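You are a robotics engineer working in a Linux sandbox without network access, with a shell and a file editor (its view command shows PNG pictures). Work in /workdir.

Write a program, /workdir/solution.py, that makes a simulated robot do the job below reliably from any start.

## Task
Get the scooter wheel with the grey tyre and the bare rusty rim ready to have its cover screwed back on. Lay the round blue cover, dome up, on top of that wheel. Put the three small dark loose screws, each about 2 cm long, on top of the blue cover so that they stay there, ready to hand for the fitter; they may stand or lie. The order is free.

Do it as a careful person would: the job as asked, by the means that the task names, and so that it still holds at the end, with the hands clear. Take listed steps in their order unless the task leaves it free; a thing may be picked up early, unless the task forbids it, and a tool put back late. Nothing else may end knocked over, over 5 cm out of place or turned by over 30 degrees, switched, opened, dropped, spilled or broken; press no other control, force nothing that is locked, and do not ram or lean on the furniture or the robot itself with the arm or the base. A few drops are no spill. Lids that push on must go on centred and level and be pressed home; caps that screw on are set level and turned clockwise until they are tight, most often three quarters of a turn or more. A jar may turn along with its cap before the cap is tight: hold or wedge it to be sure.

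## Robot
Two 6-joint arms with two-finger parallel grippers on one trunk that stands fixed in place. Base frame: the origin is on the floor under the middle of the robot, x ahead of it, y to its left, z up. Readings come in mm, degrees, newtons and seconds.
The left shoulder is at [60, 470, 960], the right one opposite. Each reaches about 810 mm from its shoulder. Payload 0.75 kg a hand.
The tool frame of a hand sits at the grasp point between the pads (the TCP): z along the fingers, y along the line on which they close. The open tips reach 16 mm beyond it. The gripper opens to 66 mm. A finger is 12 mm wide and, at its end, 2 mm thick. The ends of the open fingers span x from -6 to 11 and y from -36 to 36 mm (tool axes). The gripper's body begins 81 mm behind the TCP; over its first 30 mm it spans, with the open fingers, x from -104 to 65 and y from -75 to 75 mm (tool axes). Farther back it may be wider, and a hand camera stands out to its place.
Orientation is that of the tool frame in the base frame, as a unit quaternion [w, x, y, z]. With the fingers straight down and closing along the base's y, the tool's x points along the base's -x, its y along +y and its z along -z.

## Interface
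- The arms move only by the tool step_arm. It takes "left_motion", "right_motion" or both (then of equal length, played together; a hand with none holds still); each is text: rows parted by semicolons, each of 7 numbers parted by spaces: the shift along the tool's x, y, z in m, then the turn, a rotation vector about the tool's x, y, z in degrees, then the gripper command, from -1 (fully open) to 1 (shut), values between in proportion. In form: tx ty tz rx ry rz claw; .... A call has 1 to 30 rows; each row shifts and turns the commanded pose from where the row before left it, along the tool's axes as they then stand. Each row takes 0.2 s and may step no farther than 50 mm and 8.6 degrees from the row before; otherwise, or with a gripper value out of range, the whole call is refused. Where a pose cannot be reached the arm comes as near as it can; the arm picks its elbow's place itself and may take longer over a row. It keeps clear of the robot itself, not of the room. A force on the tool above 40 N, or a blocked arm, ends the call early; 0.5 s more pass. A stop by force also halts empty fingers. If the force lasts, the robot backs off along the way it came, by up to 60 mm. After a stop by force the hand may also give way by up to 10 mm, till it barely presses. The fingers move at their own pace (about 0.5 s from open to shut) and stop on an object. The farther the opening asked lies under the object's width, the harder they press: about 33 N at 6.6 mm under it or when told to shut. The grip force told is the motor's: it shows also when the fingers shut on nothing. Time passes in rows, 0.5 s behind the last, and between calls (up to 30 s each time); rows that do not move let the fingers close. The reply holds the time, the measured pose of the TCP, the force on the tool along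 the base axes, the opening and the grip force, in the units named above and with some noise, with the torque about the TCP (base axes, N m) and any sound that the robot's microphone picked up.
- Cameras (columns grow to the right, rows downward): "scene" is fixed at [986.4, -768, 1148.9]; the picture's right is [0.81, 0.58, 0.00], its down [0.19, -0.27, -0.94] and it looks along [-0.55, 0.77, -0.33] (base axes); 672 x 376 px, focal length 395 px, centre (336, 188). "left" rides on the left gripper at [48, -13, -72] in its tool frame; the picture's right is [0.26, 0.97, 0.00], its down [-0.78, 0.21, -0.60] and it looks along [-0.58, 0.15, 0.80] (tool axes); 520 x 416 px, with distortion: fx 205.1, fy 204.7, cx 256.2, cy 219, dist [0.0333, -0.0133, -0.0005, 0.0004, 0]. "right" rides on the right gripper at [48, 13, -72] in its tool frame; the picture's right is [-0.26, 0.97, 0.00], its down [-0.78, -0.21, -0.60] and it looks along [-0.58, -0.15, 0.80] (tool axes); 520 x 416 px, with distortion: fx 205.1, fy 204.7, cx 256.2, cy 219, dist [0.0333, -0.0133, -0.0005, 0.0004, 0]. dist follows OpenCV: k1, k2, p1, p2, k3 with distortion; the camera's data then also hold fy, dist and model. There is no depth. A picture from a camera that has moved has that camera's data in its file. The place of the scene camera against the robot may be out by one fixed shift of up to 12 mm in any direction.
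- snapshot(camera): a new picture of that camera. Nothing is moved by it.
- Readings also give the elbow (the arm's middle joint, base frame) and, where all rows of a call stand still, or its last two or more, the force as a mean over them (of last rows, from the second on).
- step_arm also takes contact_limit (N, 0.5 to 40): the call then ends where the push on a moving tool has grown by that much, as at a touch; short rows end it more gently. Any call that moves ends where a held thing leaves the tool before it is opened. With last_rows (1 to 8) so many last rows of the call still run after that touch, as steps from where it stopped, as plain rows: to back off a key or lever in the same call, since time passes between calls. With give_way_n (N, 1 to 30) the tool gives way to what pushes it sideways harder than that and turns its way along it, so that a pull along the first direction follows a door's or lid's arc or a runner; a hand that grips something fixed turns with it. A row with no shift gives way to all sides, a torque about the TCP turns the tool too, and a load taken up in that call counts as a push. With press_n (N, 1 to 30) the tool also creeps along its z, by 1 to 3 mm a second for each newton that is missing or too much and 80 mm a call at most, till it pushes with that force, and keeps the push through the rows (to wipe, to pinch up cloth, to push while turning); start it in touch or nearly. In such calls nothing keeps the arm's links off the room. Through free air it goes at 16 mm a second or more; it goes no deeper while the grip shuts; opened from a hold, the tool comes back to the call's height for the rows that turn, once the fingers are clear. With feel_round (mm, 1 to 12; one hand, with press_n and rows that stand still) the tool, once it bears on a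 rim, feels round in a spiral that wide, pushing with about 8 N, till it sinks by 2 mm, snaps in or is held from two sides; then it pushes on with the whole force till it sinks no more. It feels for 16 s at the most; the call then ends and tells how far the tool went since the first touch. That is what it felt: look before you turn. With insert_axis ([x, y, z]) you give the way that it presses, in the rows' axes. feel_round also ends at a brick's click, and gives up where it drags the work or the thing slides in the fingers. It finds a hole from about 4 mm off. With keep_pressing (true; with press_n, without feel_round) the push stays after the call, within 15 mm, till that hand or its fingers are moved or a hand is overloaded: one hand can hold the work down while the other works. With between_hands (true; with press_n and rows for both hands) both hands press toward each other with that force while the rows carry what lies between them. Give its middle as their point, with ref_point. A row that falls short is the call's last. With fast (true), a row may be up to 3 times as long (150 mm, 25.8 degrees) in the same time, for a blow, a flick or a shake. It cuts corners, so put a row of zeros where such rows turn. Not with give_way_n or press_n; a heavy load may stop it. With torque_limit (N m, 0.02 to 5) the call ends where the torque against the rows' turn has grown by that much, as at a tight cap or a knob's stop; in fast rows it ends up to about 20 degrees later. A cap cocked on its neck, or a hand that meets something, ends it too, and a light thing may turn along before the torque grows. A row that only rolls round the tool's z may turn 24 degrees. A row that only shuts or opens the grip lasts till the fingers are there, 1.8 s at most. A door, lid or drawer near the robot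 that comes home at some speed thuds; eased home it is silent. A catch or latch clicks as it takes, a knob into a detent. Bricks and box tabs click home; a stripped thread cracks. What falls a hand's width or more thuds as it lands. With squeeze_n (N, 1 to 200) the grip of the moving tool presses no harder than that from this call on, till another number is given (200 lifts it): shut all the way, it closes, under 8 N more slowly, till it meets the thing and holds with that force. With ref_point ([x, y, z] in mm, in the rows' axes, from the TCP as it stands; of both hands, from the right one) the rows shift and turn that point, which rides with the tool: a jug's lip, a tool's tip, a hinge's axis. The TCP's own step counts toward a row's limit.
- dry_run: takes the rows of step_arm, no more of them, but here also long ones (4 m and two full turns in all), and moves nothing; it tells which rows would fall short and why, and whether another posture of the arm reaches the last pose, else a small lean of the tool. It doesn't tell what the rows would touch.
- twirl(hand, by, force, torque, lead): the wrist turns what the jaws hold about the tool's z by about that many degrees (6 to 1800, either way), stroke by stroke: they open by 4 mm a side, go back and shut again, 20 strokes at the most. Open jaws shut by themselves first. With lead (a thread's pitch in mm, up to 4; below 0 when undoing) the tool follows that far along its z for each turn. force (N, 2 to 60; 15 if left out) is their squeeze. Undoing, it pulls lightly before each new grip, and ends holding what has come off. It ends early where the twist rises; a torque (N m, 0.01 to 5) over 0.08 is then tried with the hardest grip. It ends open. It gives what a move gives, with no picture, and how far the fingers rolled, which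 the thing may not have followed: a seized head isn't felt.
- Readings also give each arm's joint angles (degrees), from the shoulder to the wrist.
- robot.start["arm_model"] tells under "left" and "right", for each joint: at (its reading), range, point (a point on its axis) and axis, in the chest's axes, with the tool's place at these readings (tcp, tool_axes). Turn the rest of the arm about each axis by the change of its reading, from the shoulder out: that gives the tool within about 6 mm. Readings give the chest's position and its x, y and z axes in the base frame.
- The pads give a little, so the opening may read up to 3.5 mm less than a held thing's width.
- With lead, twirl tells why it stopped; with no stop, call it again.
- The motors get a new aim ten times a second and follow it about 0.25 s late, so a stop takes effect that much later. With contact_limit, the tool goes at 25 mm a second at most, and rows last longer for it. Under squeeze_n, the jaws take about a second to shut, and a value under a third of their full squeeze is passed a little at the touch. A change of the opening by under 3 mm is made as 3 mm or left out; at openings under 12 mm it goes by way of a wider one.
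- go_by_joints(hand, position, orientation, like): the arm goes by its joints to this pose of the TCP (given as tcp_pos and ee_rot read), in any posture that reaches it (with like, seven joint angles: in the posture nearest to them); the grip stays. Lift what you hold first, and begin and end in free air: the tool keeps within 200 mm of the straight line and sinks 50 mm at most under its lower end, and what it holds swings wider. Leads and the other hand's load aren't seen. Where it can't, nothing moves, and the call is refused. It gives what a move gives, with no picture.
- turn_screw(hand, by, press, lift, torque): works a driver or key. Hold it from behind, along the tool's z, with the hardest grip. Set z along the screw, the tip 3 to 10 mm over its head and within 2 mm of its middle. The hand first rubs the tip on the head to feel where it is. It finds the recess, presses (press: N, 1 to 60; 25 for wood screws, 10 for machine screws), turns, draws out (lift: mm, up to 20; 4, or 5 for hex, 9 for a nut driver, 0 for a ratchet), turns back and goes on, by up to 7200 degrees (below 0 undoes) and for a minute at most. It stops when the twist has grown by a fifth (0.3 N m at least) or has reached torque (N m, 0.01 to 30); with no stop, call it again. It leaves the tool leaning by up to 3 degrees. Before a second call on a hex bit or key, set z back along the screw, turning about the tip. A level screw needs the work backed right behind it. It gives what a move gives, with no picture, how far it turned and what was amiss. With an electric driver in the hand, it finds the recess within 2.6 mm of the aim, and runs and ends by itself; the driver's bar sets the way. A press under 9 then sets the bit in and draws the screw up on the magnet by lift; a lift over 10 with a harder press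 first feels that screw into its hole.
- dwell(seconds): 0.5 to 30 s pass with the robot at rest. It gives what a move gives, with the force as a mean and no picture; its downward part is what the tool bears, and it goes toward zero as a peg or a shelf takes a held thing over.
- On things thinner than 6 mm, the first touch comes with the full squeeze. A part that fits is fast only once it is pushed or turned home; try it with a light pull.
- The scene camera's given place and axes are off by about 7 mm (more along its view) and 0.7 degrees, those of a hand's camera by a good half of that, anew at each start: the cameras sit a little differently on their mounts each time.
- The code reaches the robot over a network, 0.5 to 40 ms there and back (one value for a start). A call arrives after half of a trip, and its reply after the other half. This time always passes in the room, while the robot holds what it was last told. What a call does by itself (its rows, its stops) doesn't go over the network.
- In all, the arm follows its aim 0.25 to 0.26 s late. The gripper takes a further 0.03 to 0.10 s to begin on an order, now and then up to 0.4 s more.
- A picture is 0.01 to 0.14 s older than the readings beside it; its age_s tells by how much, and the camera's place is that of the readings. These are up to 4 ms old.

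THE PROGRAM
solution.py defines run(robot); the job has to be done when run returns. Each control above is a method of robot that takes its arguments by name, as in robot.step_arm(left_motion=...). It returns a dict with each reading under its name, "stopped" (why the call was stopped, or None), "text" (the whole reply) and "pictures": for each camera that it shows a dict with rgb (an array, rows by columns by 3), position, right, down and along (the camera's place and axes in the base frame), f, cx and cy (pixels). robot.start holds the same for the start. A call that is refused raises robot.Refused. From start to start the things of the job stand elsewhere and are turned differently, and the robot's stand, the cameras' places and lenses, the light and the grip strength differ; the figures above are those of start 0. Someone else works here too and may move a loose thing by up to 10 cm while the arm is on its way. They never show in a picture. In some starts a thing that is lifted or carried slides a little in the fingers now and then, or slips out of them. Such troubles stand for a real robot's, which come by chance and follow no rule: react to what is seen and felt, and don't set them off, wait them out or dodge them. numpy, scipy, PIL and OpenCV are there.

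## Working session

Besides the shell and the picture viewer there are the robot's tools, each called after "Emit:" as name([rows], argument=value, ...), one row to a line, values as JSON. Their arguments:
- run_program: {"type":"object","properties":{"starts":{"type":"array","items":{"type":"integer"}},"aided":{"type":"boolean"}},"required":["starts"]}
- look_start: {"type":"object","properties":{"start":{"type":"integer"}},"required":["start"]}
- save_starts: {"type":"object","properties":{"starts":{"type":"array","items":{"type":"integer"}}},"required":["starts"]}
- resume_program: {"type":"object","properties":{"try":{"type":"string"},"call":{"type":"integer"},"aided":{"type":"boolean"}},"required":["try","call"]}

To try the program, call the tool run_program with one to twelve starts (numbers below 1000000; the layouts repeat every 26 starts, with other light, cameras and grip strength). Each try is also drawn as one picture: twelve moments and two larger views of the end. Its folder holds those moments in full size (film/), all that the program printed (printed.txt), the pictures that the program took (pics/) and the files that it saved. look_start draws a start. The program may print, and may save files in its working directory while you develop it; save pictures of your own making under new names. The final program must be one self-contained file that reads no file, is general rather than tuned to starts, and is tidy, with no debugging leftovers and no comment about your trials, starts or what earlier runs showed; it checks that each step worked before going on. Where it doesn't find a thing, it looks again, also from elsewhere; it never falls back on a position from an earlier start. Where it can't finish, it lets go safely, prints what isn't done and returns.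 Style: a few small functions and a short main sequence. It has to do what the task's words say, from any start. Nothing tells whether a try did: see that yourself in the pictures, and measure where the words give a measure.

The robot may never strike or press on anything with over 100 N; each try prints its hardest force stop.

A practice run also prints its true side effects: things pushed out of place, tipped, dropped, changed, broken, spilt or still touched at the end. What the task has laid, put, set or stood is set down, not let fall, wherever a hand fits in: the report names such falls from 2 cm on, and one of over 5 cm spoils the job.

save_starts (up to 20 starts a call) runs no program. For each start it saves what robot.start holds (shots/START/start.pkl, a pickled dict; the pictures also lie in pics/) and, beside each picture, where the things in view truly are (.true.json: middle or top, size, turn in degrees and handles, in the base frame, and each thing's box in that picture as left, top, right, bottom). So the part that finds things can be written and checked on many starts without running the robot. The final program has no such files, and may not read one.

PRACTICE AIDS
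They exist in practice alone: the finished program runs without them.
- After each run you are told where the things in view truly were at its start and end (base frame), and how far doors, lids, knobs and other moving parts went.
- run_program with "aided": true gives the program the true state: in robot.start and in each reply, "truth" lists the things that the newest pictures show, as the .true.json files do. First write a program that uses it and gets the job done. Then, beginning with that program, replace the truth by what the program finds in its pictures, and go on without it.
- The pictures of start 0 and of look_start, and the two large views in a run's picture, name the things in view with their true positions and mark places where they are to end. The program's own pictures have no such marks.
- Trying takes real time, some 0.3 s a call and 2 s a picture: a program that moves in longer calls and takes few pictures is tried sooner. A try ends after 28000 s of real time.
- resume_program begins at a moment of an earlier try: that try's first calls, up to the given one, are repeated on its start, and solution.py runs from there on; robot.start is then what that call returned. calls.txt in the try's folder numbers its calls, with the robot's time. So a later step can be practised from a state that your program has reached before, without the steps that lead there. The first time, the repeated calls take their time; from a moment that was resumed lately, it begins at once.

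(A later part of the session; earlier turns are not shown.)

```bash
cd /workdir; mkdir -p dev; cat > dev/ls.py <<'E'
import json,pickle,numpy as np
for s in range(40):
    d=pickle.load(open(f'shots/{s}/start.pkl','rb'))
    t=json.load(open(f'shots/{s}/pics/000_scene.true.json'))['things']
    f=lambda n:[(tuple(int(v) for v in x['centre']),int(x['yaw']),x['tilt']) for x in t if x['name']==n]
    print(s,'cov',f('wheel cover'),'wh',f('scooter wheel'),'sc',[(a[0],a[2]) for a in f('cover screw')],'cam',d['pictures']['scene']['position'].round(), round(d['pictures']['scene']['f']))
    print('    L',d['left_tcp_pos'],'R',d['right_tcp_pos'], d['chest position'], [(x['name'],x['centre']) for x in t if x['name'] not in('wheel cover','scooter wheel','cover screw','spark plug','old engine')])
E
python3 dev/ls.py
python3 -c "
import pickle,numpy as np,cv2
for k in range(3):
    ims=[pickle.load(open(f'shots/{s}/start.pkl','rb'))['pictures']['scene']['rgb'] for s in range(k*9,k*9+9)]
    g=np.vstack([np.hstack(ims[i*3:i*3+3]) for i in range(3)])
    cv2.imwrite(f'dev/scene{k}.png',g[:,:,::-1])
"
```

```text
0 cov [((600, 240, 901), -90, 0)] wh [((570, -70, 767), -90, 0)] sc [((518, -319, 730), 0), ((485, -344, 730), 0), ((678, -394, 730), 0)] cam [ 986. -768. 1149.] 395
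    L [368.6, 664.1, 1066.7] R [300.6, -187.7, 1100.5] [-0.0, -0.1, 960.0] []
1 cov [((600, 290, 901), -90, 0)] wh [((570, -20, 767), -90, 0)] sc [((584, -294, 730), 0), ((469, -266, 730), 0), ((692, -338, 730), 0)] cam [ 799. -745. 1298.] 351
    L [350.3, 691.7, 1078.6] R [365.3, -203.7, 1035.5] [0.0, -0.1, 960.0] []
2 cov [((500, 240, 901), -90, 0)] wh [((470, -70, 767), -90, 0)] sc [((420, -310, 730), 0), ((345, -319, 730), 0), ((466, -419, 730), 0)] cam [-234. -231. 1630.] 516
    L [377.4, 649.8, 1061.6] R [421.7, -283.5, 1035.0] [0.0, 0.0, 960.0] [('hammer', [786.0, -177.0, 861.0]), ('brake drum', [712.0, -391.0, 738.0])]
3 cov [((550, 340, 901), -90, 0)] wh [((520, 30, 767), -90, 0)] sc [((464, -218, 730), 0), ((432, -213, 730), 0), ((522, -285, 730), 0)] cam [-229. -418. 1221.] 481
    L [327.0, 716.4, 1022.6] R [334.5, -116.6, 1034.6] [0.0, -0.2, 959.9] []
4 cov [((550, 290, 901), -90, 0)] wh [((520, -20, 767), -90, 0)] sc [((456, -275, 730), 0), ((379, -285, 730), 0), ((517, -392, 730), 0)] cam [  731. -1110.  1437.] 516
    L [357.0, 680.7, 1054.9] R [367.3, -200.1, 1035.0] [0.0, 0.2, 959.8] []
5 cov [((550, 340, 901), -90, 0)] wh [((520, 30, 767), -90, 0)] sc [((474, -223, 730), 0), ((381, -235, 730), 0), ((546, -300, 730), 0)] cam [1335.   84. 1435.] 516
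    L [330.9, 713.4, 1061.5] R [370.5, -194.2, 1035.0] [0.0, -0.1, 960.1] []
6 cov [((600, 340, 901), -90, 0)] wh [((570, 30, 767), -90, 0)] sc [((575, -220, 730), 0), ((486, -211, 730), 0), ((613, -287, 730), 0)] cam [1132.  -62. 1710.] 516
    L [327.9, 717.1, 1051.7] R [320.5, -148.9, 1035.2] [-0.1, 0.0, 960.0] []
7 cov [((550, 340, 901), -90, 0)] wh [((520, 30, 767), -90, 0)] sc [((516, -233, 730), 0), ((442, -210, 730), 0), ((592, -287, 730), 0)] cam [1275. -390. 1097.] 501
    L [328.9, 716.9, 1076.9] R [267.7, -110.9, 1100.7] [-0.2, -0.1, 960.0] []
8 cov [((550, 290, 901), -90, 0)] wh [((520, -20, 767), -90, 0)] sc [((499, -310, 730), 0), ((449, -332, 730), 0), ((639, -358, 730), 0)] cam [1244. -500. 1151.] 456
    L [357.4, 678.9, 1020.5] R [407.5, -279.7, 1035.3] [0.1, 0.0, 960.0] []
9 cov [((500, 240, 901), -90, 0)] wh [((470, -70, 767), -90, 0)] sc [((490, -378, 730), 0), ((407, -314, 730), 0), ((521, -410, 730), 0)] cam [1272.  -62. 1511.] 506
    L [377.7, 648.9, 1065.3] R [350.4, -228.2, 1035.3] [-0.1, -0.1, 959.8] []
10 cov [((550, 340, 901), -90, 0)] wh [((550, 28, 767), -179, 0)] sc [((482, -218, 730), 0), ((430, -220, 730), 0), ((553, -302, 730), 0)] cam [1176. -149. 1590.] 509
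    L [328.9, 714.5, 1023.9] R [336.3, -110.0, 1034.4] [-0.1, 0.1, 960.0] []
11 cov [((550, 290, 901), -90, 0)] wh [((520, -20, 767), -90, 0)] sc [((469, -259, 730), 0), ((403, -296, 730), 0), ((542, -338, 730), 0)] cam [1051. -463. 1465.] 420
    L [352.4, 687.6, 1052.8] R [324.1, -143.4, 1065.6] [0.1, 0.1, 960.0] []
12 cov [((500, 290, 901), -90, 0)] wh [((470, -20, 767), -90, 0)] sc [((516, -334, 730), 0), ((405, -258, 730), 0), ((578, -349, 730), 0)] cam [ 753.  191. 1783.] 516
    L [338.8, 103.6, 1034.6] R [350.3, -229.1, 1086.7] [0.2, 0.1, 960.0] [('grease tin', [500.0, 290.0, 809.0]), ('screwdriver', [724.0, 115.0, 865.0])]
13 cov [((500, 240, 901), -90, 0)] wh [((470, -70, 767), -90, 0)] sc [((427, -352, 730), 0), ((338, -335, 730), 0), ((484, -396, 730), 0)] cam [-373. -350. 1304.] 482
    L [379.3, 647.0, 1064.0] R [350.9, -227.4, 1079.7] [-0.0, -0.2, 960.0] []
14 cov [((600, 290, 901), -90, 0)] wh [((570, -20, 767), -90, 0)] sc [((565, -279, 730), 0), ((497, -306, 730), 0), ((661, -344, 730), 0)] cam [1262. -529. 1098.] 474
    L [351.7, 688.6, 1060.8] R [363.5, -206.8, 1035.0] [0.1, -0.2, 959.9] []
15 cov [((550, 340, 901), -90, 0)] wh [((520, 30, 767), -90, 0)] sc [((479, -215, 730), 0), ((425, -212, 730), 0), ((504, -360, 730), 0)] cam [1418.  -66. 1260.] 516
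    L [332.3, 710.3, 1020.6] R [271.8, -101.6, 1082.0] [-0.1, -0.1, 960.0] []
16 cov [((600, 340, 901), -90, 0)] wh [((570, 30, 767), -90, 0)] sc [((588, -221, 730), 0), ((523, -232, 730), 0), ((683, -255, 730), 0)] cam [1353. -326. 1094.] 492
    L [327.5, 718.7, 1074.8] R [320.5, -149.9, 1035.0] [0.0, 0.2, 960.1] []
17 cov [((550, 240, 901), -90, 0)] wh [((520, -70, 767), -90, 0)] sc [((481, -346, 730), 0), ((377, -357, 730), 0), ((661, -398, 730), 0)] cam [1378. -341. 1190.] 493
    L [373.5, 654.2, 1021.2] R [336.8, -248.5, 1100.7] [0.2, -0.2, 959.8] []
18 cov [((600, 240, 901), -90, 0)] wh [((570, -70, 767), -90, 0)] sc [((565, -330, 730), 0), ((433, -308, 730), 0), ((634, -354, 730), 0)] cam [1056. -633. 1297.] 401
    L [363.7, 668.7, 1019.1] R [397.5, -232.6, 1035.0] [0.1, 0.0, 960.1] []
19 cov [((500, 340, 901), -90, 0)] wh [((470, 30, 767), -90, 0)] sc [((490, -214, 730), 0), ((397, -211, 730), 0), ((514, -267, 730), 0)] cam [1080.   35. 1679.] 516
    L [324.7, 719.1, 1021.3] R [276.1, -89.5, 1098.0] [-0.1, 0.0, 959.9] []
20 cov [((550, 290, 901), -90, 0)] wh [((520, -20, 767), -90, 0)] sc [((507, -259, 730), 0), ((464, -262, 730), 0), ((601, -334, 730), 0)] cam [1189.  -61. 1642.] 516
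    L [348.0, 691.4, 1021.7] R [308.4, -174.2, 1075.0] [0.1, -0.1, 959.9] []
21 cov [((600, 340, 901), -90, 0)] wh [((570, 30, 767), -90, 0)] sc [((563, -231, 730), 0), ((511, -227, 730), 0), ((651, -282, 730), 0)] cam [1284. -444. 1110.] 487
    L [330.1, 716.4, 1097.9] R [365.1, -204.0, 1035.5] [-0.1, -0.1, 960.2] []
22 cov [((600, 240, 901), -90, 0)] wh [((570, -70, 767), -90, 0)] sc [((522, -318, 730), 0), ((435, -333, 730), 0), ((577, -388, 730), 0)] cam [ 753. -828. 1140.] 392
    L [368.0, 662.9, 1022.4] R [298.4, -191.2, 1123.2] [0.1, 0.1, 959.9] []
23 cov [((600, 340, 901), -90, 0)] wh [((570, 30, 767), -90, 0)] sc [((608, -248, 730), 0), ((513, -227, 730), 0), ((688, -279, 730), 0)] cam [ 688. -706. 1308.] 349
    L [330.0, 714.0, 1043.4] R [316.3, -159.6, 1062.9] [0.0, 0.0, 960.3] []
24 cov [((550, 240, 901), -90, 0)] wh [((520, -70, 767), -90, 0)] sc [((542, -319, 730), 0), ((459, -328, 730), 0), ((624, -376, 730), 0)] cam [1368.  -46. 1440.] 516
    L [369.0, 665.0, 1074.6] R [373.2, -265.5, 1056.5] [-0.0, -0.1, 959.9] []
25 cov [((600, 290, 901), -90, 0)] wh [((570, -20, 767), -90, 0)] sc [((526, -267, 730), 0), ((480, -270, 730), 0), ((562, -393, 730), 0)] cam [1002. -716. 1225.] 417
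    L [352.4, 686.1, 1021.1] R [295.9, -194.9, 1131.3] [-0.1, -0.0, 960.1] []
26 cov [((600, 240, 901), -90, 0)] wh [((570, -70, 767), -90, 0)] sc [((518, -319, 730), 0), ((485, -344, 730), 0), ((678, -394, 730), 0)] cam [ 674. -842. 1246.] 359
    L [367.3, 663.2, 1019.5] R [359.6, -214.2, 1035.5] [0.0, 0.1, 960.1] []
27 cov [((600, 290, 901), -90, 0)] wh [((570, -20, 767), -90, 0)] sc [((584, -294, 730), 0), ((469, -266, 730), 0), ((692, -338, 730), 0)] cam [-252. -383. 1215.] 496
    L [349.9, 691.9, 1058.1] R [312.4, -166.9, 1093.3] [0.1, -0.1, 960.0] []
28 cov [((500, 240, 901), -90, 0)] wh [((470, -70, 767), -90, 0)] sc [((420, -310, 730), 0), ((345, -319, 730), 0), ((466, -419, 730), 0)] cam [ 530. -869. 1176.] 377
    L [377.0, 649.5, 1054.3] R [277.5, -220.6, 1144.5] [-0.1, -0.0, 960.0] []
29 cov [((550, 340, 901), -90, 0)] wh [((520, 30, 767), -90, 0)] sc [((464, -218, 730), 0), ((432, -213, 730), 0), ((522, -285, 730), 0)] cam [ 602.  194. 1813.] 516
    L [331.0, 125.7, 1033.9] R [334.7, -115.8, 1033.9] [-0.2, -0.0, 959.9] [('grease tin', [550.0, 340.0, 809.0])]
30 cov [((550, 290, 901), -90, 0)] wh [((520, -20, 767), -90, 0)] sc [((456, -275, 730), 0), ((379, -285, 730), 0), ((517, -392, 730), 0)] cam [1040. -671. 1180.] 442
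    L [356.1, 680.2, 1019.5] R [315.5, -161.2, 1107.3] [-0.0, 0.0, 960.0] []
31 cov [((550, 340, 901), -90, 0)] wh [((520, 30, 767), -90, 0)] sc [((474, -223, 730), 0), ((381, -235, 730), 0), ((546, -300, 730), 0)] cam [ 610. -764. 1112.] 396
    L [329.9, 712.8, 1021.6] R [268.6, -109.3, 1066.9] [0.1, -0.1, 960.3] []
32 cov [((600, 340, 901), -90, 0)] wh [((570, 30, 767), -90, 0)] sc [((575, -220, 730), 0), ((486, -211, 730), 0), ((613, -287, 730), 0)] cam [ 808. -673. 1312.] 362
    L [327.2, 716.4, 1023.2] R [328.7, -130.6, 1034.5] [-0.1, -0.1, 960.1] []
33 cov [((550, 340, 901), -90, 0)] wh [((520, 30, 767), -90, 0)] sc [((516, -233, 730), 0), ((442, -210, 730), 0), ((592, -287, 730), 0)] cam [ 698. -749. 1092.] 402
    L [328.0, 715.7, 1023.7] R [276.3, -87.7, 1097.5] [-0.2, -0.1, 960.0] []
34 cov [((550, 290, 901), -90, 0)] wh [((520, -20, 767), -90, 0)] sc [((499, -310, 730), 0), ((449, -332, 730), 0), ((639, -358, 730), 0)] cam [ 660. -776. 1323.] 345
    L [357.5, 679.0, 1020.8] R [292.0, -200.5, 1125.8] [-0.0, -0.0, 960.0] []
35 cov [((500, 240, 901), -90, 0)] wh [((470, -70, 767), -90, 0)] sc [((490, -378, 730), 0), ((407, -314, 730), 0), ((521, -410, 730), 0)] cam [1039. -528. 1461.] 408
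    L [377.7, 648.7, 1058.5] R [300.2, -187.9, 1087.3] [0.0, -0.0, 960.1] []
36 cov [((550, 340, 901), -90, 0)] wh [((550, 28, 767), -179, 0)] sc [((482, -218, 730), 0), ((430, -220, 730), 0), ((553, -302, 730), 0)] cam [ 695.   83. 1814.] 516
    L [331.7, 123.5, 1034.5] R [364.3, -205.3, 1035.2] [0.1, 0.2, 960.1] [('grease tin', [550.0, 340.0, 809.0])]
37 cov [((550, 290, 901), -90, 0)] wh [((520, -20, 767), -90, 0)] sc [((469, -259, 730), 0), ((403, -296, 730), 0), ((542, -338, 730), 0)] cam [1029.  -77. 1745.] 516
    L [351.7, 687.1, 1021.9] R [344.5, -237.5, 1093.0] [0.0, 0.2, 960.0] []
38 cov [((500, 290, 901), -90, 0)] wh [((470, -20, 767), -90, 0)] sc [((516, -334, 730), 0), ((405, -258, 730), 0), ((578, -349, 730), 0)] cam [1110.  207. 1536.] 516
    L [336.6, 110.5, 1035.0] R [403.8, -237.2, 1035.2] [0.0, 0.0, 960.0] [('grease tin', [500.0, 290.0, 809.0]), ('screwdriver', [724.0, 115.0, 865.0]), ('hammer', [786.0, -127.0, 861.0]), ('brake drum', [712.0, -341.0, 738.0])]
39 cov [((500, 240, 901), -90, 0)] wh [((470, -70, 767), -90, 0)] sc [((427, -352, 730), 0), ((338, -335, 730), 0), ((484, -396, 730), 0)] cam [1218. -271. 1443.] 516
    L [378.5, 646.8, 1040.8] R [355.4, -220.4, 1067.8] [0.0, -0.1, 959.8] []
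```

View /workdir/dev/scene0.png

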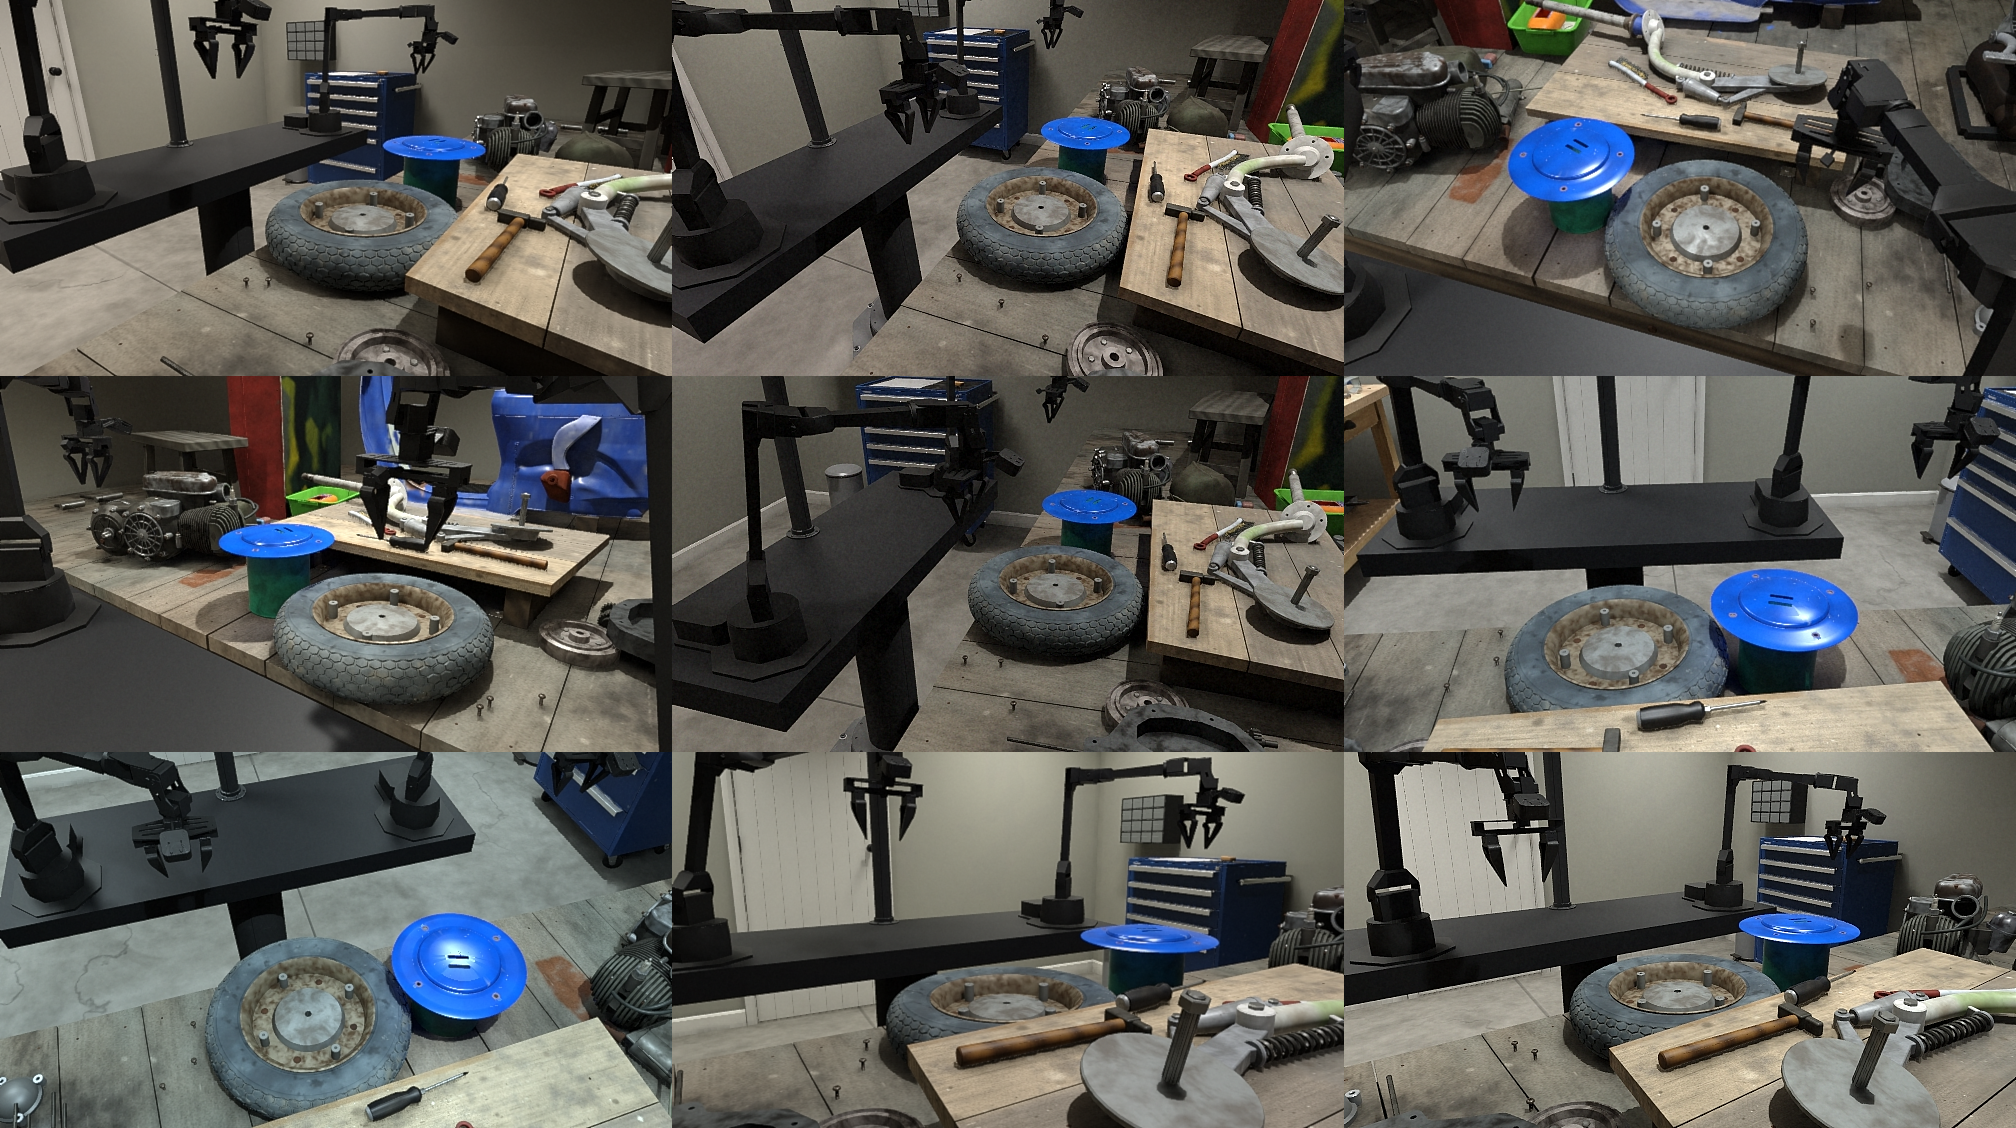

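```bash
cd /workdir; python3 -c "
import pickle,numpy as np,cv2,json
def crop(s,name,m=10,k=0,size=500):
    im=pickle.load(open(f'shots/{s}/start.pkl','rb'))['pictures']['scene']['rgb']
    t=[x for x in json.load(open(f'shots/{s}/pics/000_scene.true.json'))['things'] if x['name']==name][k]
    l,tp,r,b=t['box']; cx,cy=(l+r)/2,(tp+b)/2; h=max(r-l,b-tp)/2+m
    sc=size/(2*h)
    M=np.array([[sc,0,size/2-cx*sc],[0,sc,size/2-cy*sc]])
    return cv2.warpAffine(im,M,(size,size),flags=cv2.INTER_CUBIC)
a=np.hstack([crop(s,'wheel cover') for s in (7,5,12,31)])
b=np.hstack([crop(s,'scooter wheel') for s in (3,5,12,31)])
c=np.hstack([crop(s,'cover screw',k=2) for s in (3,7,22,31)])
cv2.imwrite('dev/z.png',np.vstack([a,b,c])[:,:,::-1])
"
```

```text
(no output)
```

View /workdir/dev/z.png

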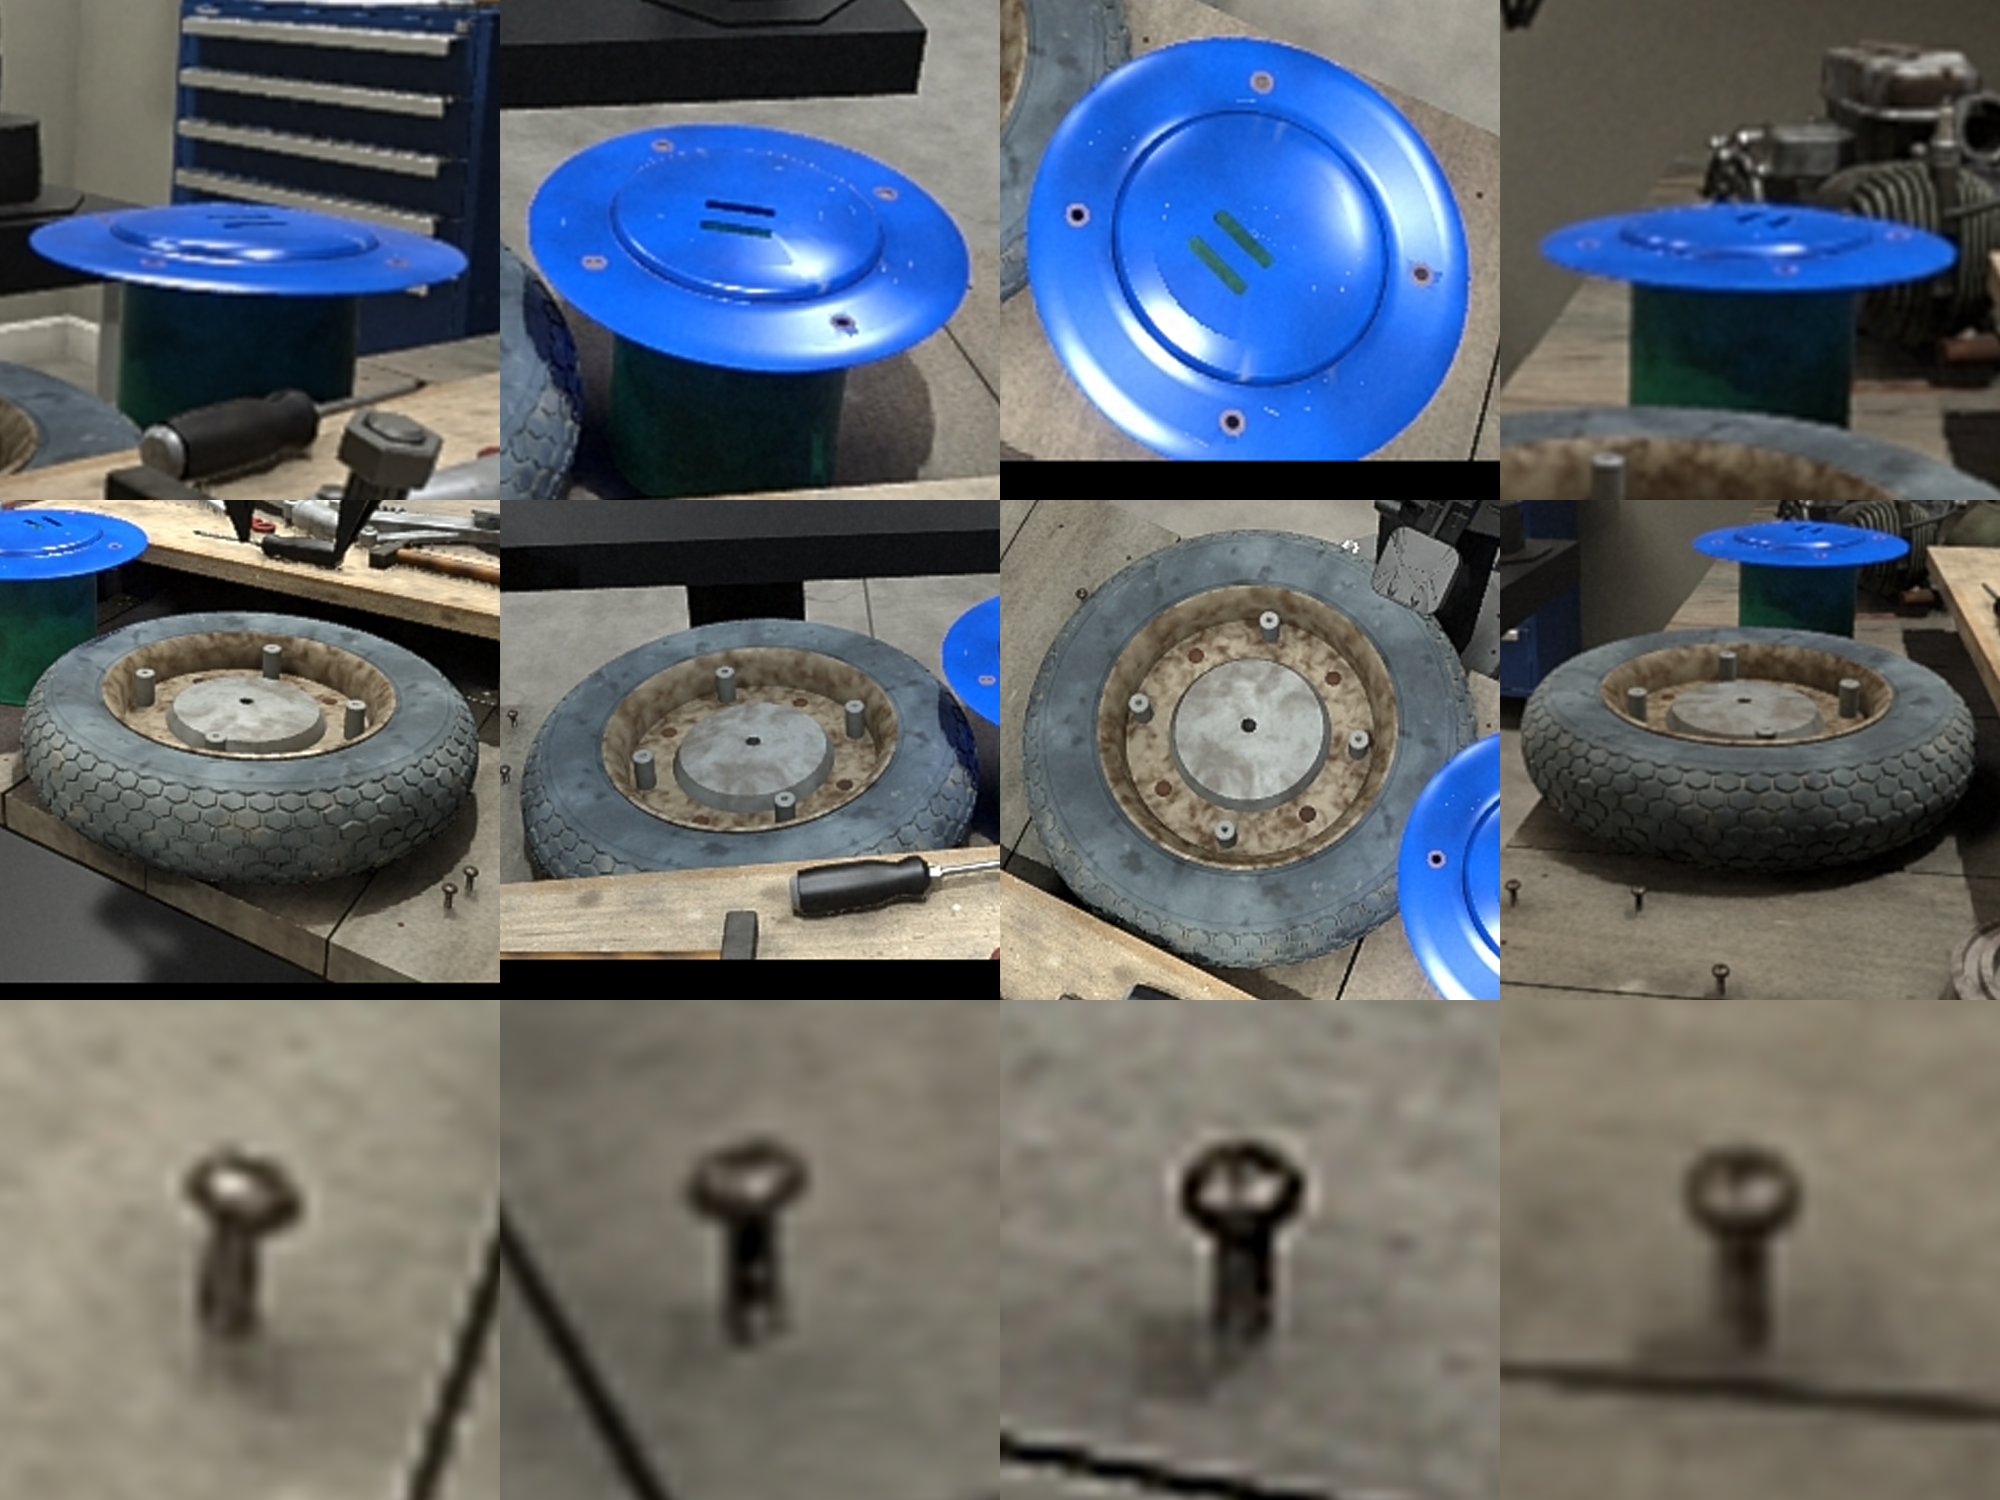

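```bash
cd /workdir; cat > solution.py <<'E'
import numpy as np, pickle
from scipy.spatial.transform import Rotation as Rot
def R_of(q): return Rot.from_quat([q[1],q[2],q[3],q[0]]).as_matrix()
def q_of(R):
    q=Rot.from_matrix(R).as_quat(); return [float(q[3]),float(q[0]),float(q[1]),float(q[2])]
DOWN=np.diag([-1.,1,-1])
def ori(yaw=0,pitch=0):
    return Rot.from_euler('z',yaw,degrees=True).as_matrix()@Rot.from_euler('y',pitch,degrees=True).as_matrix()@DOWN
def run(robot):
    log=[]
    def rec(tag,r):
        log.append((tag,r))
        print(tag,r.get('time'),'L',r.get('left_tcp_pos'),r.get('left_ee_rot'),'R',r.get('right_tcp_pos'),r.get('right_ee_rot'),r.get('right_contact_force'),r.get('right_finger_gap'),r['stopped'],list(r['pictures']))
        return r
    rec('start',robot.start)
    r=rec('zero',robot.step_arm(right_motion='0 0 0 0 0 0 -1'))
    print(r['text'])
    r=rec('zero',robot.step_arm(right_motion='0 0 0 0 0 0 -1'))
    r=rec('zero',robot.step_arm(right_motion='0 0 0 0 0 0 -1'))
    r=rec('gbj',robot.go_by_joints(hand='right',position=[450,-320,1000],orientation=q_of(ori(0,20))))
    print(r['text'])
    r=rec('snap',robot.snapshot(camera='right'))
    print(r['text'])
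    r=rec('zero',robot.step_arm(right_motion='0 0 0 0 0 0 1;0 0 0 0 0 0 1'))
    r=rec('snap',robot.snapshot(camera='right'))
    r=rec('gbj',robot.go_by_joints(hand='right',position=[500,-330,900],orientation=q_of(ori(0,0))))
    r=rec('snap',robot.snapshot(camera='right'))
    for k in range(4):
        r=rec('+2',robot.step_arm(right_motion='0.002 0 0 0 0 0 -1'))
    for k in range(4):
        r=rec('-2',robot.step_arm(right_motion='-0.002 0 0 0 0 0 -1'))
    for k in range(4):
        r=rec('z+2',robot.step_arm(right_motion='0 0 0.002 0 0 0 -1'))
    for k in range(4):
        r=rec('z-2',robot.step_arm(right_motion='0 0 -0.002 0 0 0 -1'))
    r=rec('dwell',robot.dwell(seconds=2))
    r=rec('gbj',robot.go_by_joints(hand='right',position=[500,-330,800],orientation=q_of(ori(0,0))))
    r=rec('snap',robot.snapshot(camera='right'))
    r=rec('gbj',robot.go_by_joints(hand='right',position=[500,-330,1000],orientation=q_of(ori(0,0))))
    r=rec('gbj',robot.go_by_joints(hand='right',position=[500,-70,1000],orientation=q_of(ori(0,25))))
    r=rec('snap',robot.snapshot(camera='right'))
    r=rec('gbj',robot.go_by_joints(hand='left',position=[520,240,1080],orientation=q_of(ori(0,20))))
    r=rec('snap',robot.snapshot(camera='left'))
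    r=rec('snap',robot.snapshot(camera='scene'))
    d=robot.dry_run(left_motion='0 0 0.5 0 0 0 -1'); print(d)
    pickle.dump(log,open('log.pkl','wb'))
E
```

```text
(no output)
```

Emit:
run_program(starts=[0], aided=true)

```text
start 0: the program crashed; ended at 24 s after 30 calls; force stops 0; side effects: none; picture: runs/003_start0/film.png
truly, at the start (base frame, mm): wheel cover middle [600.0, 240.0, 901.0], turned -90.0 degrees; scooter wheel middle [570.0, -70.0, 767.0], turned -90.0 degrees; cover screw middle [518.0, -319.0, 730.0], turned 62.0 degrees; cover screw middle [485.0, -344.0, 730.0], turned 30.0 degrees; cover screw middle [678.0, -394.0, 730.0], turned -140.0 degrees; old engine middle [786.0, 744.0, 852.0], turned -90.0 degrees; spark plug middle [741.0, 551.0, 926.0], turned -90.0 degrees
truly, at the end (base frame, mm): wheel cover middle [600.0, 240.0, 901.0], turned -90.0 degrees; scooter wheel middle [570.0, -70.0, 767.0], turned -90.0 degrees; cover screw middle [518.0, -319.0, 730.0], turned 62.0 degrees; cover screw middle [485.0, -344.0, 730.0], turned 30.0 degrees; cover screw middle [678.0, -394.0, 730.0], turned -140.0 degrees; brake drum middle [812.0, -391.0, 738.0], turned -90.0 degrees; old engine middle [786.0, 744.0, 852.0], turned -90.0 degrees; spark plug middle [741.0, 551.0, 926.0], turned -90.0 degrees; clutch cover middle [556.0, -667.0, 740.0], turned -90.0 degrees; hammer middle [885.0, -177.0, 861.0], turned -93.0 degrees
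.1, 1066.7] [-0.015, 0.0, 1.0, -0.01] R [494.6, -330.3, 888.8] [-0.014, 0.0, 1.0, -0.004] [-12.6, -3.7, -3.7] 65.9 None []
z+2 13.8 L [368.7, 664.1, 1066.7] [-0.015, 0.0, 1.0, -0.01] R [494.8, -330.2, 889.0] [-0.013, 0.0, 1.0, -0.004] [-10.1, -3.2, -2.1] 65.9 None []
z+2 14.5 L [368.7, 664.1, 1066.7] [-0.015, 0.0, 1.0, -0.01] R [495.2, -330.1, 888.8] [-0.012, 0.0, 1.0, -0.004] [-11.4, -2.4, 0.5] 65.9 None []
z+2 15.3 L [368.7, 664.1, 1066.7] [-0.015, 0.0, 1.0, -0.01] R [496.3, -329.9, 888.9] [-0.011, 0.0, 1.0, -0.004] [-12.1, -3.3, 2.0] 65.9 None []
z+2 16.0 L [368.7, 664.1, 1066.7] [-0.015, 0.0, 1.0, -0.01] R [497.4, -329.5, 888.2] [-0.008, 0.0, 1.0, -0.003] [-4.6, -1.8, 3.2] 65.9 None []
z-2 16.8 L [368.7, 664.0, 1066.7] [-0.015, 0.0, 1.0, -0.01] R [497.5, -329.5, 888.1] [-0.008, 0.0, 1.0, -0.003] [-10.7, -3.1, 1.6] 65.9 None []
z-2 17.5 L [368.7, 664.0, 1066.7] [-0.015, 0.0, 1.0, -0.01] R [496.9, -329.8, 888.2] [-0.01, 0.0, 1.0, -0.003] [-14.3, -4.9, -2.2] 65.9 None []
z-2 18.2 L [368.7, 664.0, 1066.7] [-0.015, 0.0, 1.0, -0.01] R [496.7, -330.0, 888.2] [-0.011, 0.0, 1.0, -0.003] [-9.6, -1.6, -1.7] 65.9 None []
z-2 19.0 L [368.7, 664.0, 1066.7] [-0.015, 0.0, 1.0, -0.01] R [495.9, -330.3, 888.3] [-0.012, 0.0, 1.0, -0.004] [-11.1, -3.3, -3.5] 65.9 None []
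dwell 21.5 L [368.7, 664.0, 1066.7] [-0.015, 0.0, 1.0, -0.01] R [496.4, -330.2, 888.8] [-0.012, 0.0, 1.0, -0.004] [-7.7, -2.6, -2.2] 65.9 None []
gbj 22.6 L [368.7, 664.0, 1066.7] [-0.015, 0.0, 1.0, -0.01] R [498.7, -329.3, 799.4] [-0.004, 0.0, 1.0, -0.002] [5.1, 1.6, 4.6] 65.9 None []
snap None L None None R None None None None None ['right']
gbj 24.0 L [368.7, 664.0, 1066.7] [-0.015, 0.0, 1.0, -0.01] R [498.8, -329.7, 976.6] [-0.024, 0.001, 1.0, -0.009] [-1.5, -0.1, -8.9] 65.9 None []
Traceback (most recent call last):
  File "solution.py", line 40, in run
    r=rec('gbj',robot.go_by_joints(hand='right',position=[500,-70,1000],orientation=q_of(ori(0,25))))
                ~~~~~~~~~~~~~~~~~~^^^^^^^^^^^^^^^^^^^^^^^^^^^^^^^^^^^^^^^^^^^^^^^^^^^^^^^^^^^^^^^^^^
Refused: it found no way there; nothing moved
```

```bash
cd /workdir; ls -R runs/003_start0 | head -50; cat runs/003_start0/printed.txt | cut -c1-220 | sed 's/L \[368[^R]*R/R/' | head -90; cat runs/003_start0/calls.txt | head -8
```

```text
runs/003_start0:
calls.txt
film
film.png
pics
printed.txt
solution.py

runs/003_start0/film:
00_0s.png
01_0s.png
02_5s.png
03_5s.png
04_10s.png
05_10s.png
06_15s.png
07_15s.png
08_22s.png
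09_22s.png
10_24s.png
11_24s.png

runs/003_start0/pics:
000_left.json
000_left.png
000_right.json
000_right.png
000_scene.json
000_scene.png
005_right.json
005_right.png
007_right.json
007_right.png
010_right.json
010_right.png
032_right.json
032_right.png
start 0.0 R [300.6, -187.7, 1100.5] [-0.003, 0.0, 1.0, -0.005] [0.6, 0.1, 0.2] 65.9 None ['scene', 'right', 'left']
zero 0.8 R [300.9, -187.9, 1100.5] [-0.003, 0.0, 1.0, -0.004] [2.6, 2.6, 2.5] 65.9 None []
time: 0.8
left_tcp_pos: [368.5, 664.2, 1066.7]
left_ee_rot: [-0.015, 0.0, 1.0, -0.01]
left_contact_force: [-1.7, -0.3, 0.0]
left_mean force: [-0.56, -0.27, -0.27]
left_moment: [-0.02, -0.07, -0.02]
left_finger_gap: 65.9
left_grip_force: 0.1
left_joint angles: [-32.2, 2.4, 0.0, 85.9, 0.0, 93.8, -32.2]
left_elbow: [121.1, 507.9, 1257.1]
right_tcp_pos: [300.9, -187.9, 1100.5]
right_ee_rot: [-0.003, 0.0, 1.0, -0.004]
right_contact_force: [2.6, 2.6, 2.5]
right_mean force: [0.94, 0.24, 0.54]
right_moment: [-0.17, 0.11, -0.01]
right_finger_gap: 65.9
right_grip_force: 0.0
right_joint angles: [49.6, 3.2, 0.0, 78.4, -0.1, 99.1, 49.5]
right_elbow: [108.8, -412.2, 1256.0]
right joints allow a turn about the tool's z of: [120.0, -220.0]
chest position: [-0.0, -0.1, 960.0]
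chest axes: [[1.0, 0.0, 0.0], [0.0, 1.0, 0.0], [0.0, 0.0, 1.0]]
zero 1.5 R [300.6, -187.7, 1100.4] [-0.003, 0.0, 1.0, -0.004] [1.8, 3.2, 3.3] 65.9 None []
zero 2.3 R [300.7, -187.7, 1100.3] [-0.003, 0.0, 1.0, -0.004] [1.5, 3.6, 3.0] 65.9 None []
gbj 3.6 R [447.7, -319.8, 994.9] [-0.18, 0.0, 0.984, -0.007] [-20.8, -7.1, -5.7] 65.9 None []
time: 3.6
left_tcp_pos: [368.6, 664.1, 1066.7]
left_ee_rot: [-0.015, 0.0, 1.0, -0.01]
left_contact_force: [-1.4, 0.0, -0.7]
left_moment: [-0.03, -0.04, -0.01]
left_finger_gap: 65.9
left_grip_force: 0.1
left_joint angles: [-32.2, 2.4, 0.0, 85.9, 0.0, 93.8, -32.2]
left_elbow: [121.1, 507.9, 1257.1]
right_tcp_pos: [447.7, -319.8, 994.9]
right_ee_rot: [-0.18, 0.0, 0.984, -0.007]
right_contact_force: [-20.8, -7.1, -5.7]
right_moment: [0.01, -0.41, -0.04]
right_finger_gap: 65.9
right_grip_force: 0.1
right_joint angles: [18.4, 25.8, 0.0, 68.6, 5.9, 105.5, 19.0]
right_elbow: [235.0, -412.0, 1203.8]
chest position: [-0.0, -0.1, 960.0]
chest axes: [[1.0, 0.0, 0.0], [0.0, 1.0, 0.0], [0.0, 0.0, 1.0]]
snap None L None None R None None None None None ['right']
taken
zero 5.0 R [448.3, -320.2, 994.5] [-0.181, -0.001, 0.984, -0.003] [-15.9, -3.8, -3.3] 0.0 None []
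snap None L None None R None None None None None ['right']
gbj 6.5 R [498.4, -328.4, 894.1] [-0.011, 0.001, 1.0, -0.003] [8.7, 3.2, 4.2] 0.0 None []
snap None L None None R None None None None None ['right']
+2 7.8 R [496.1, -329.7, 889.6] [-0.013, 0.0, 1.0, -0.004] [11.7, 3.9, 3.6] 65.9 None []
+2 8.6 R [493.7, -330.5, 887.3] [-0.016, 0.0, 1.0, -0.005] [14.8, 5.5, 0.9] 65.9 None []
+2 9.3 R [490.3, -331.7, 883.1] [-0.02, 0.0, 1.0, -0.007] [18.2, 4.9, -0.3] 65.9 None []
+2 10.1 R [488.4, -332.3, 881.5] [-0.022, 0.0, 1.0, -0.008] [19.6, 5.9, -1.3] 65.9 None []
-2 10.8 R [488.4, -332.3, 881.6] [-0.022, 0.0, 1.0, -0.008] [7.0, 1.8, -5.2] 65.9 None []
-2 11.5 R [489.5, -331.8, 882.5] [-0.02, 0.0, 1.0, -0.007] [-7.3, -2.1, -7.0] 65.9 None []
-2 12.3 R [492.1, -331.0, 886.2] [-0.017, 0.0, 1.0, -0.006] [-10.2, -3.2, -6.0] 65.9 None []
-2 13.0 R [494.6, -330.3, 888.8] [-0.014, 0.0, 1.0, -0.004] [-12.6, -3.7, -3.7] 65.9 None []
z+2 13.8 R [494.8, -330.2, 889.0] [-0.013, 0.0, 1.0, -0.004] [-10.1, -3.2, -2.1] 65.9 None []
z+2 14.5 R [495.2, -330.1, 888.8] [-0.012, 0.0, 1.0, -0.004] [-11.4, -2.4, 0.5] 65.9 None []
z+2 15.3 R [496.3, -329.9, 888.9] [-0.011, 0.0, 1.0, -0.004] [-12.1, -3.3, 2.0] 65.9 None []
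z+2 16.0 R [497.4, -329.5, 888.2] [-0.008, 0.0, 1.0, -0.003] [-4.6, -1.8, 3.2] 65.9 None []
z-2 16.8 R [497.5, -329.5, 888.1] [-0.008, 0.0, 1.0, -0.003] [-10.7, -3.1, 1.6] 65.9 None []
z-2 17.5 R [496.9, -329.8, 888.2] [-0.01, 0.0, 1.0, -0.003] [-14.3, -4.9, -2.2] 65.9 None []
z-2 18.2 R [496.7, -330.0, 888.2] [-0.011, 0.0, 1.0, -0.003] [-9.6, -1.6, -1.7] 65.9 None []
z-2 19.0 R [495.9, -330.3, 888.3] [-0.012, 0.0, 1.0, -0.004] [-11.1, -3.3, -3.5] 65.9 None []
dwell 21.5 R [496.4, -330.2, 888.8] [-0.012, 0.0, 1.0, -0.004] [-7.7, -2.6, -2.2] 65.9 None []
gbj 22.6 R [498.7, -329.3, 799.4] [-0.004, 0.0, 1.0, -0.002] [5.1, 1.6, 4.6] 65.9 None []
snap None L None None R None None None None None ['right']
gbj 24.0 R [498.8, -329.7, 976.6] [-0.024, 0.001, 1.0, -0.009] [-1.5, -0.1, -8.9] 65.9 None []
Traceback (most recent call last):
  File "solution.py", line 40, in run
    r=rec('gbj',robot.go_by_joints(hand='right',position=[500,-70,1000],orientation=q_of(ori(0,25))))
                ~~~~~~~~~~~~~~~~~~^^^^^^^^^^^^^^^^^^^^^^^^^^^^^^^^^^^^^^^^^^^^^^^^^^^^^^^^^^^^^^^^^^
Refused: it found no way there; nothing moved
1 0.8 s step_arm
2 1.5 s step_arm
3 2.3 s step_arm
4 3.6 s go_by_joints
5 3.6 s snapshot
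6 5.0 s step_arm
7 5.0 s snapshot
8 6.5 s go_by_joints
```

```bash
cd /workdir; python3 -c "
import cv2,numpy as np
ims=[cv2.resize(cv2.imread(f'runs/003_start0/pics/{n}_right.png'),None,fx=1.6,fy=1.6,interpolation=cv2.INTER_CUBIC) for n in ('005','007','010','032')]
cv2.imwrite('dev/z.png',np.vstack([np.hstack(ims[:2]),np.hstack(ims[2:])]))
"; cat runs/003_start0/pics/032_right.json
```

```text
{"position": [451.8, -316.8, 872.7], "right": [0.2559, 0.9666, -0.0055], "down": [0.7804, -0.2033, 0.5913], "along": [0.5704, -0.1557, -0.8065], "f": 205.1, "cx": 256.2, "cy": 219.0, "fy": 204.7, "dist": [0.0333, -0.0133, -0.0005, 0.0004, 0], "model": "radial", "age_s": 0.1}
```

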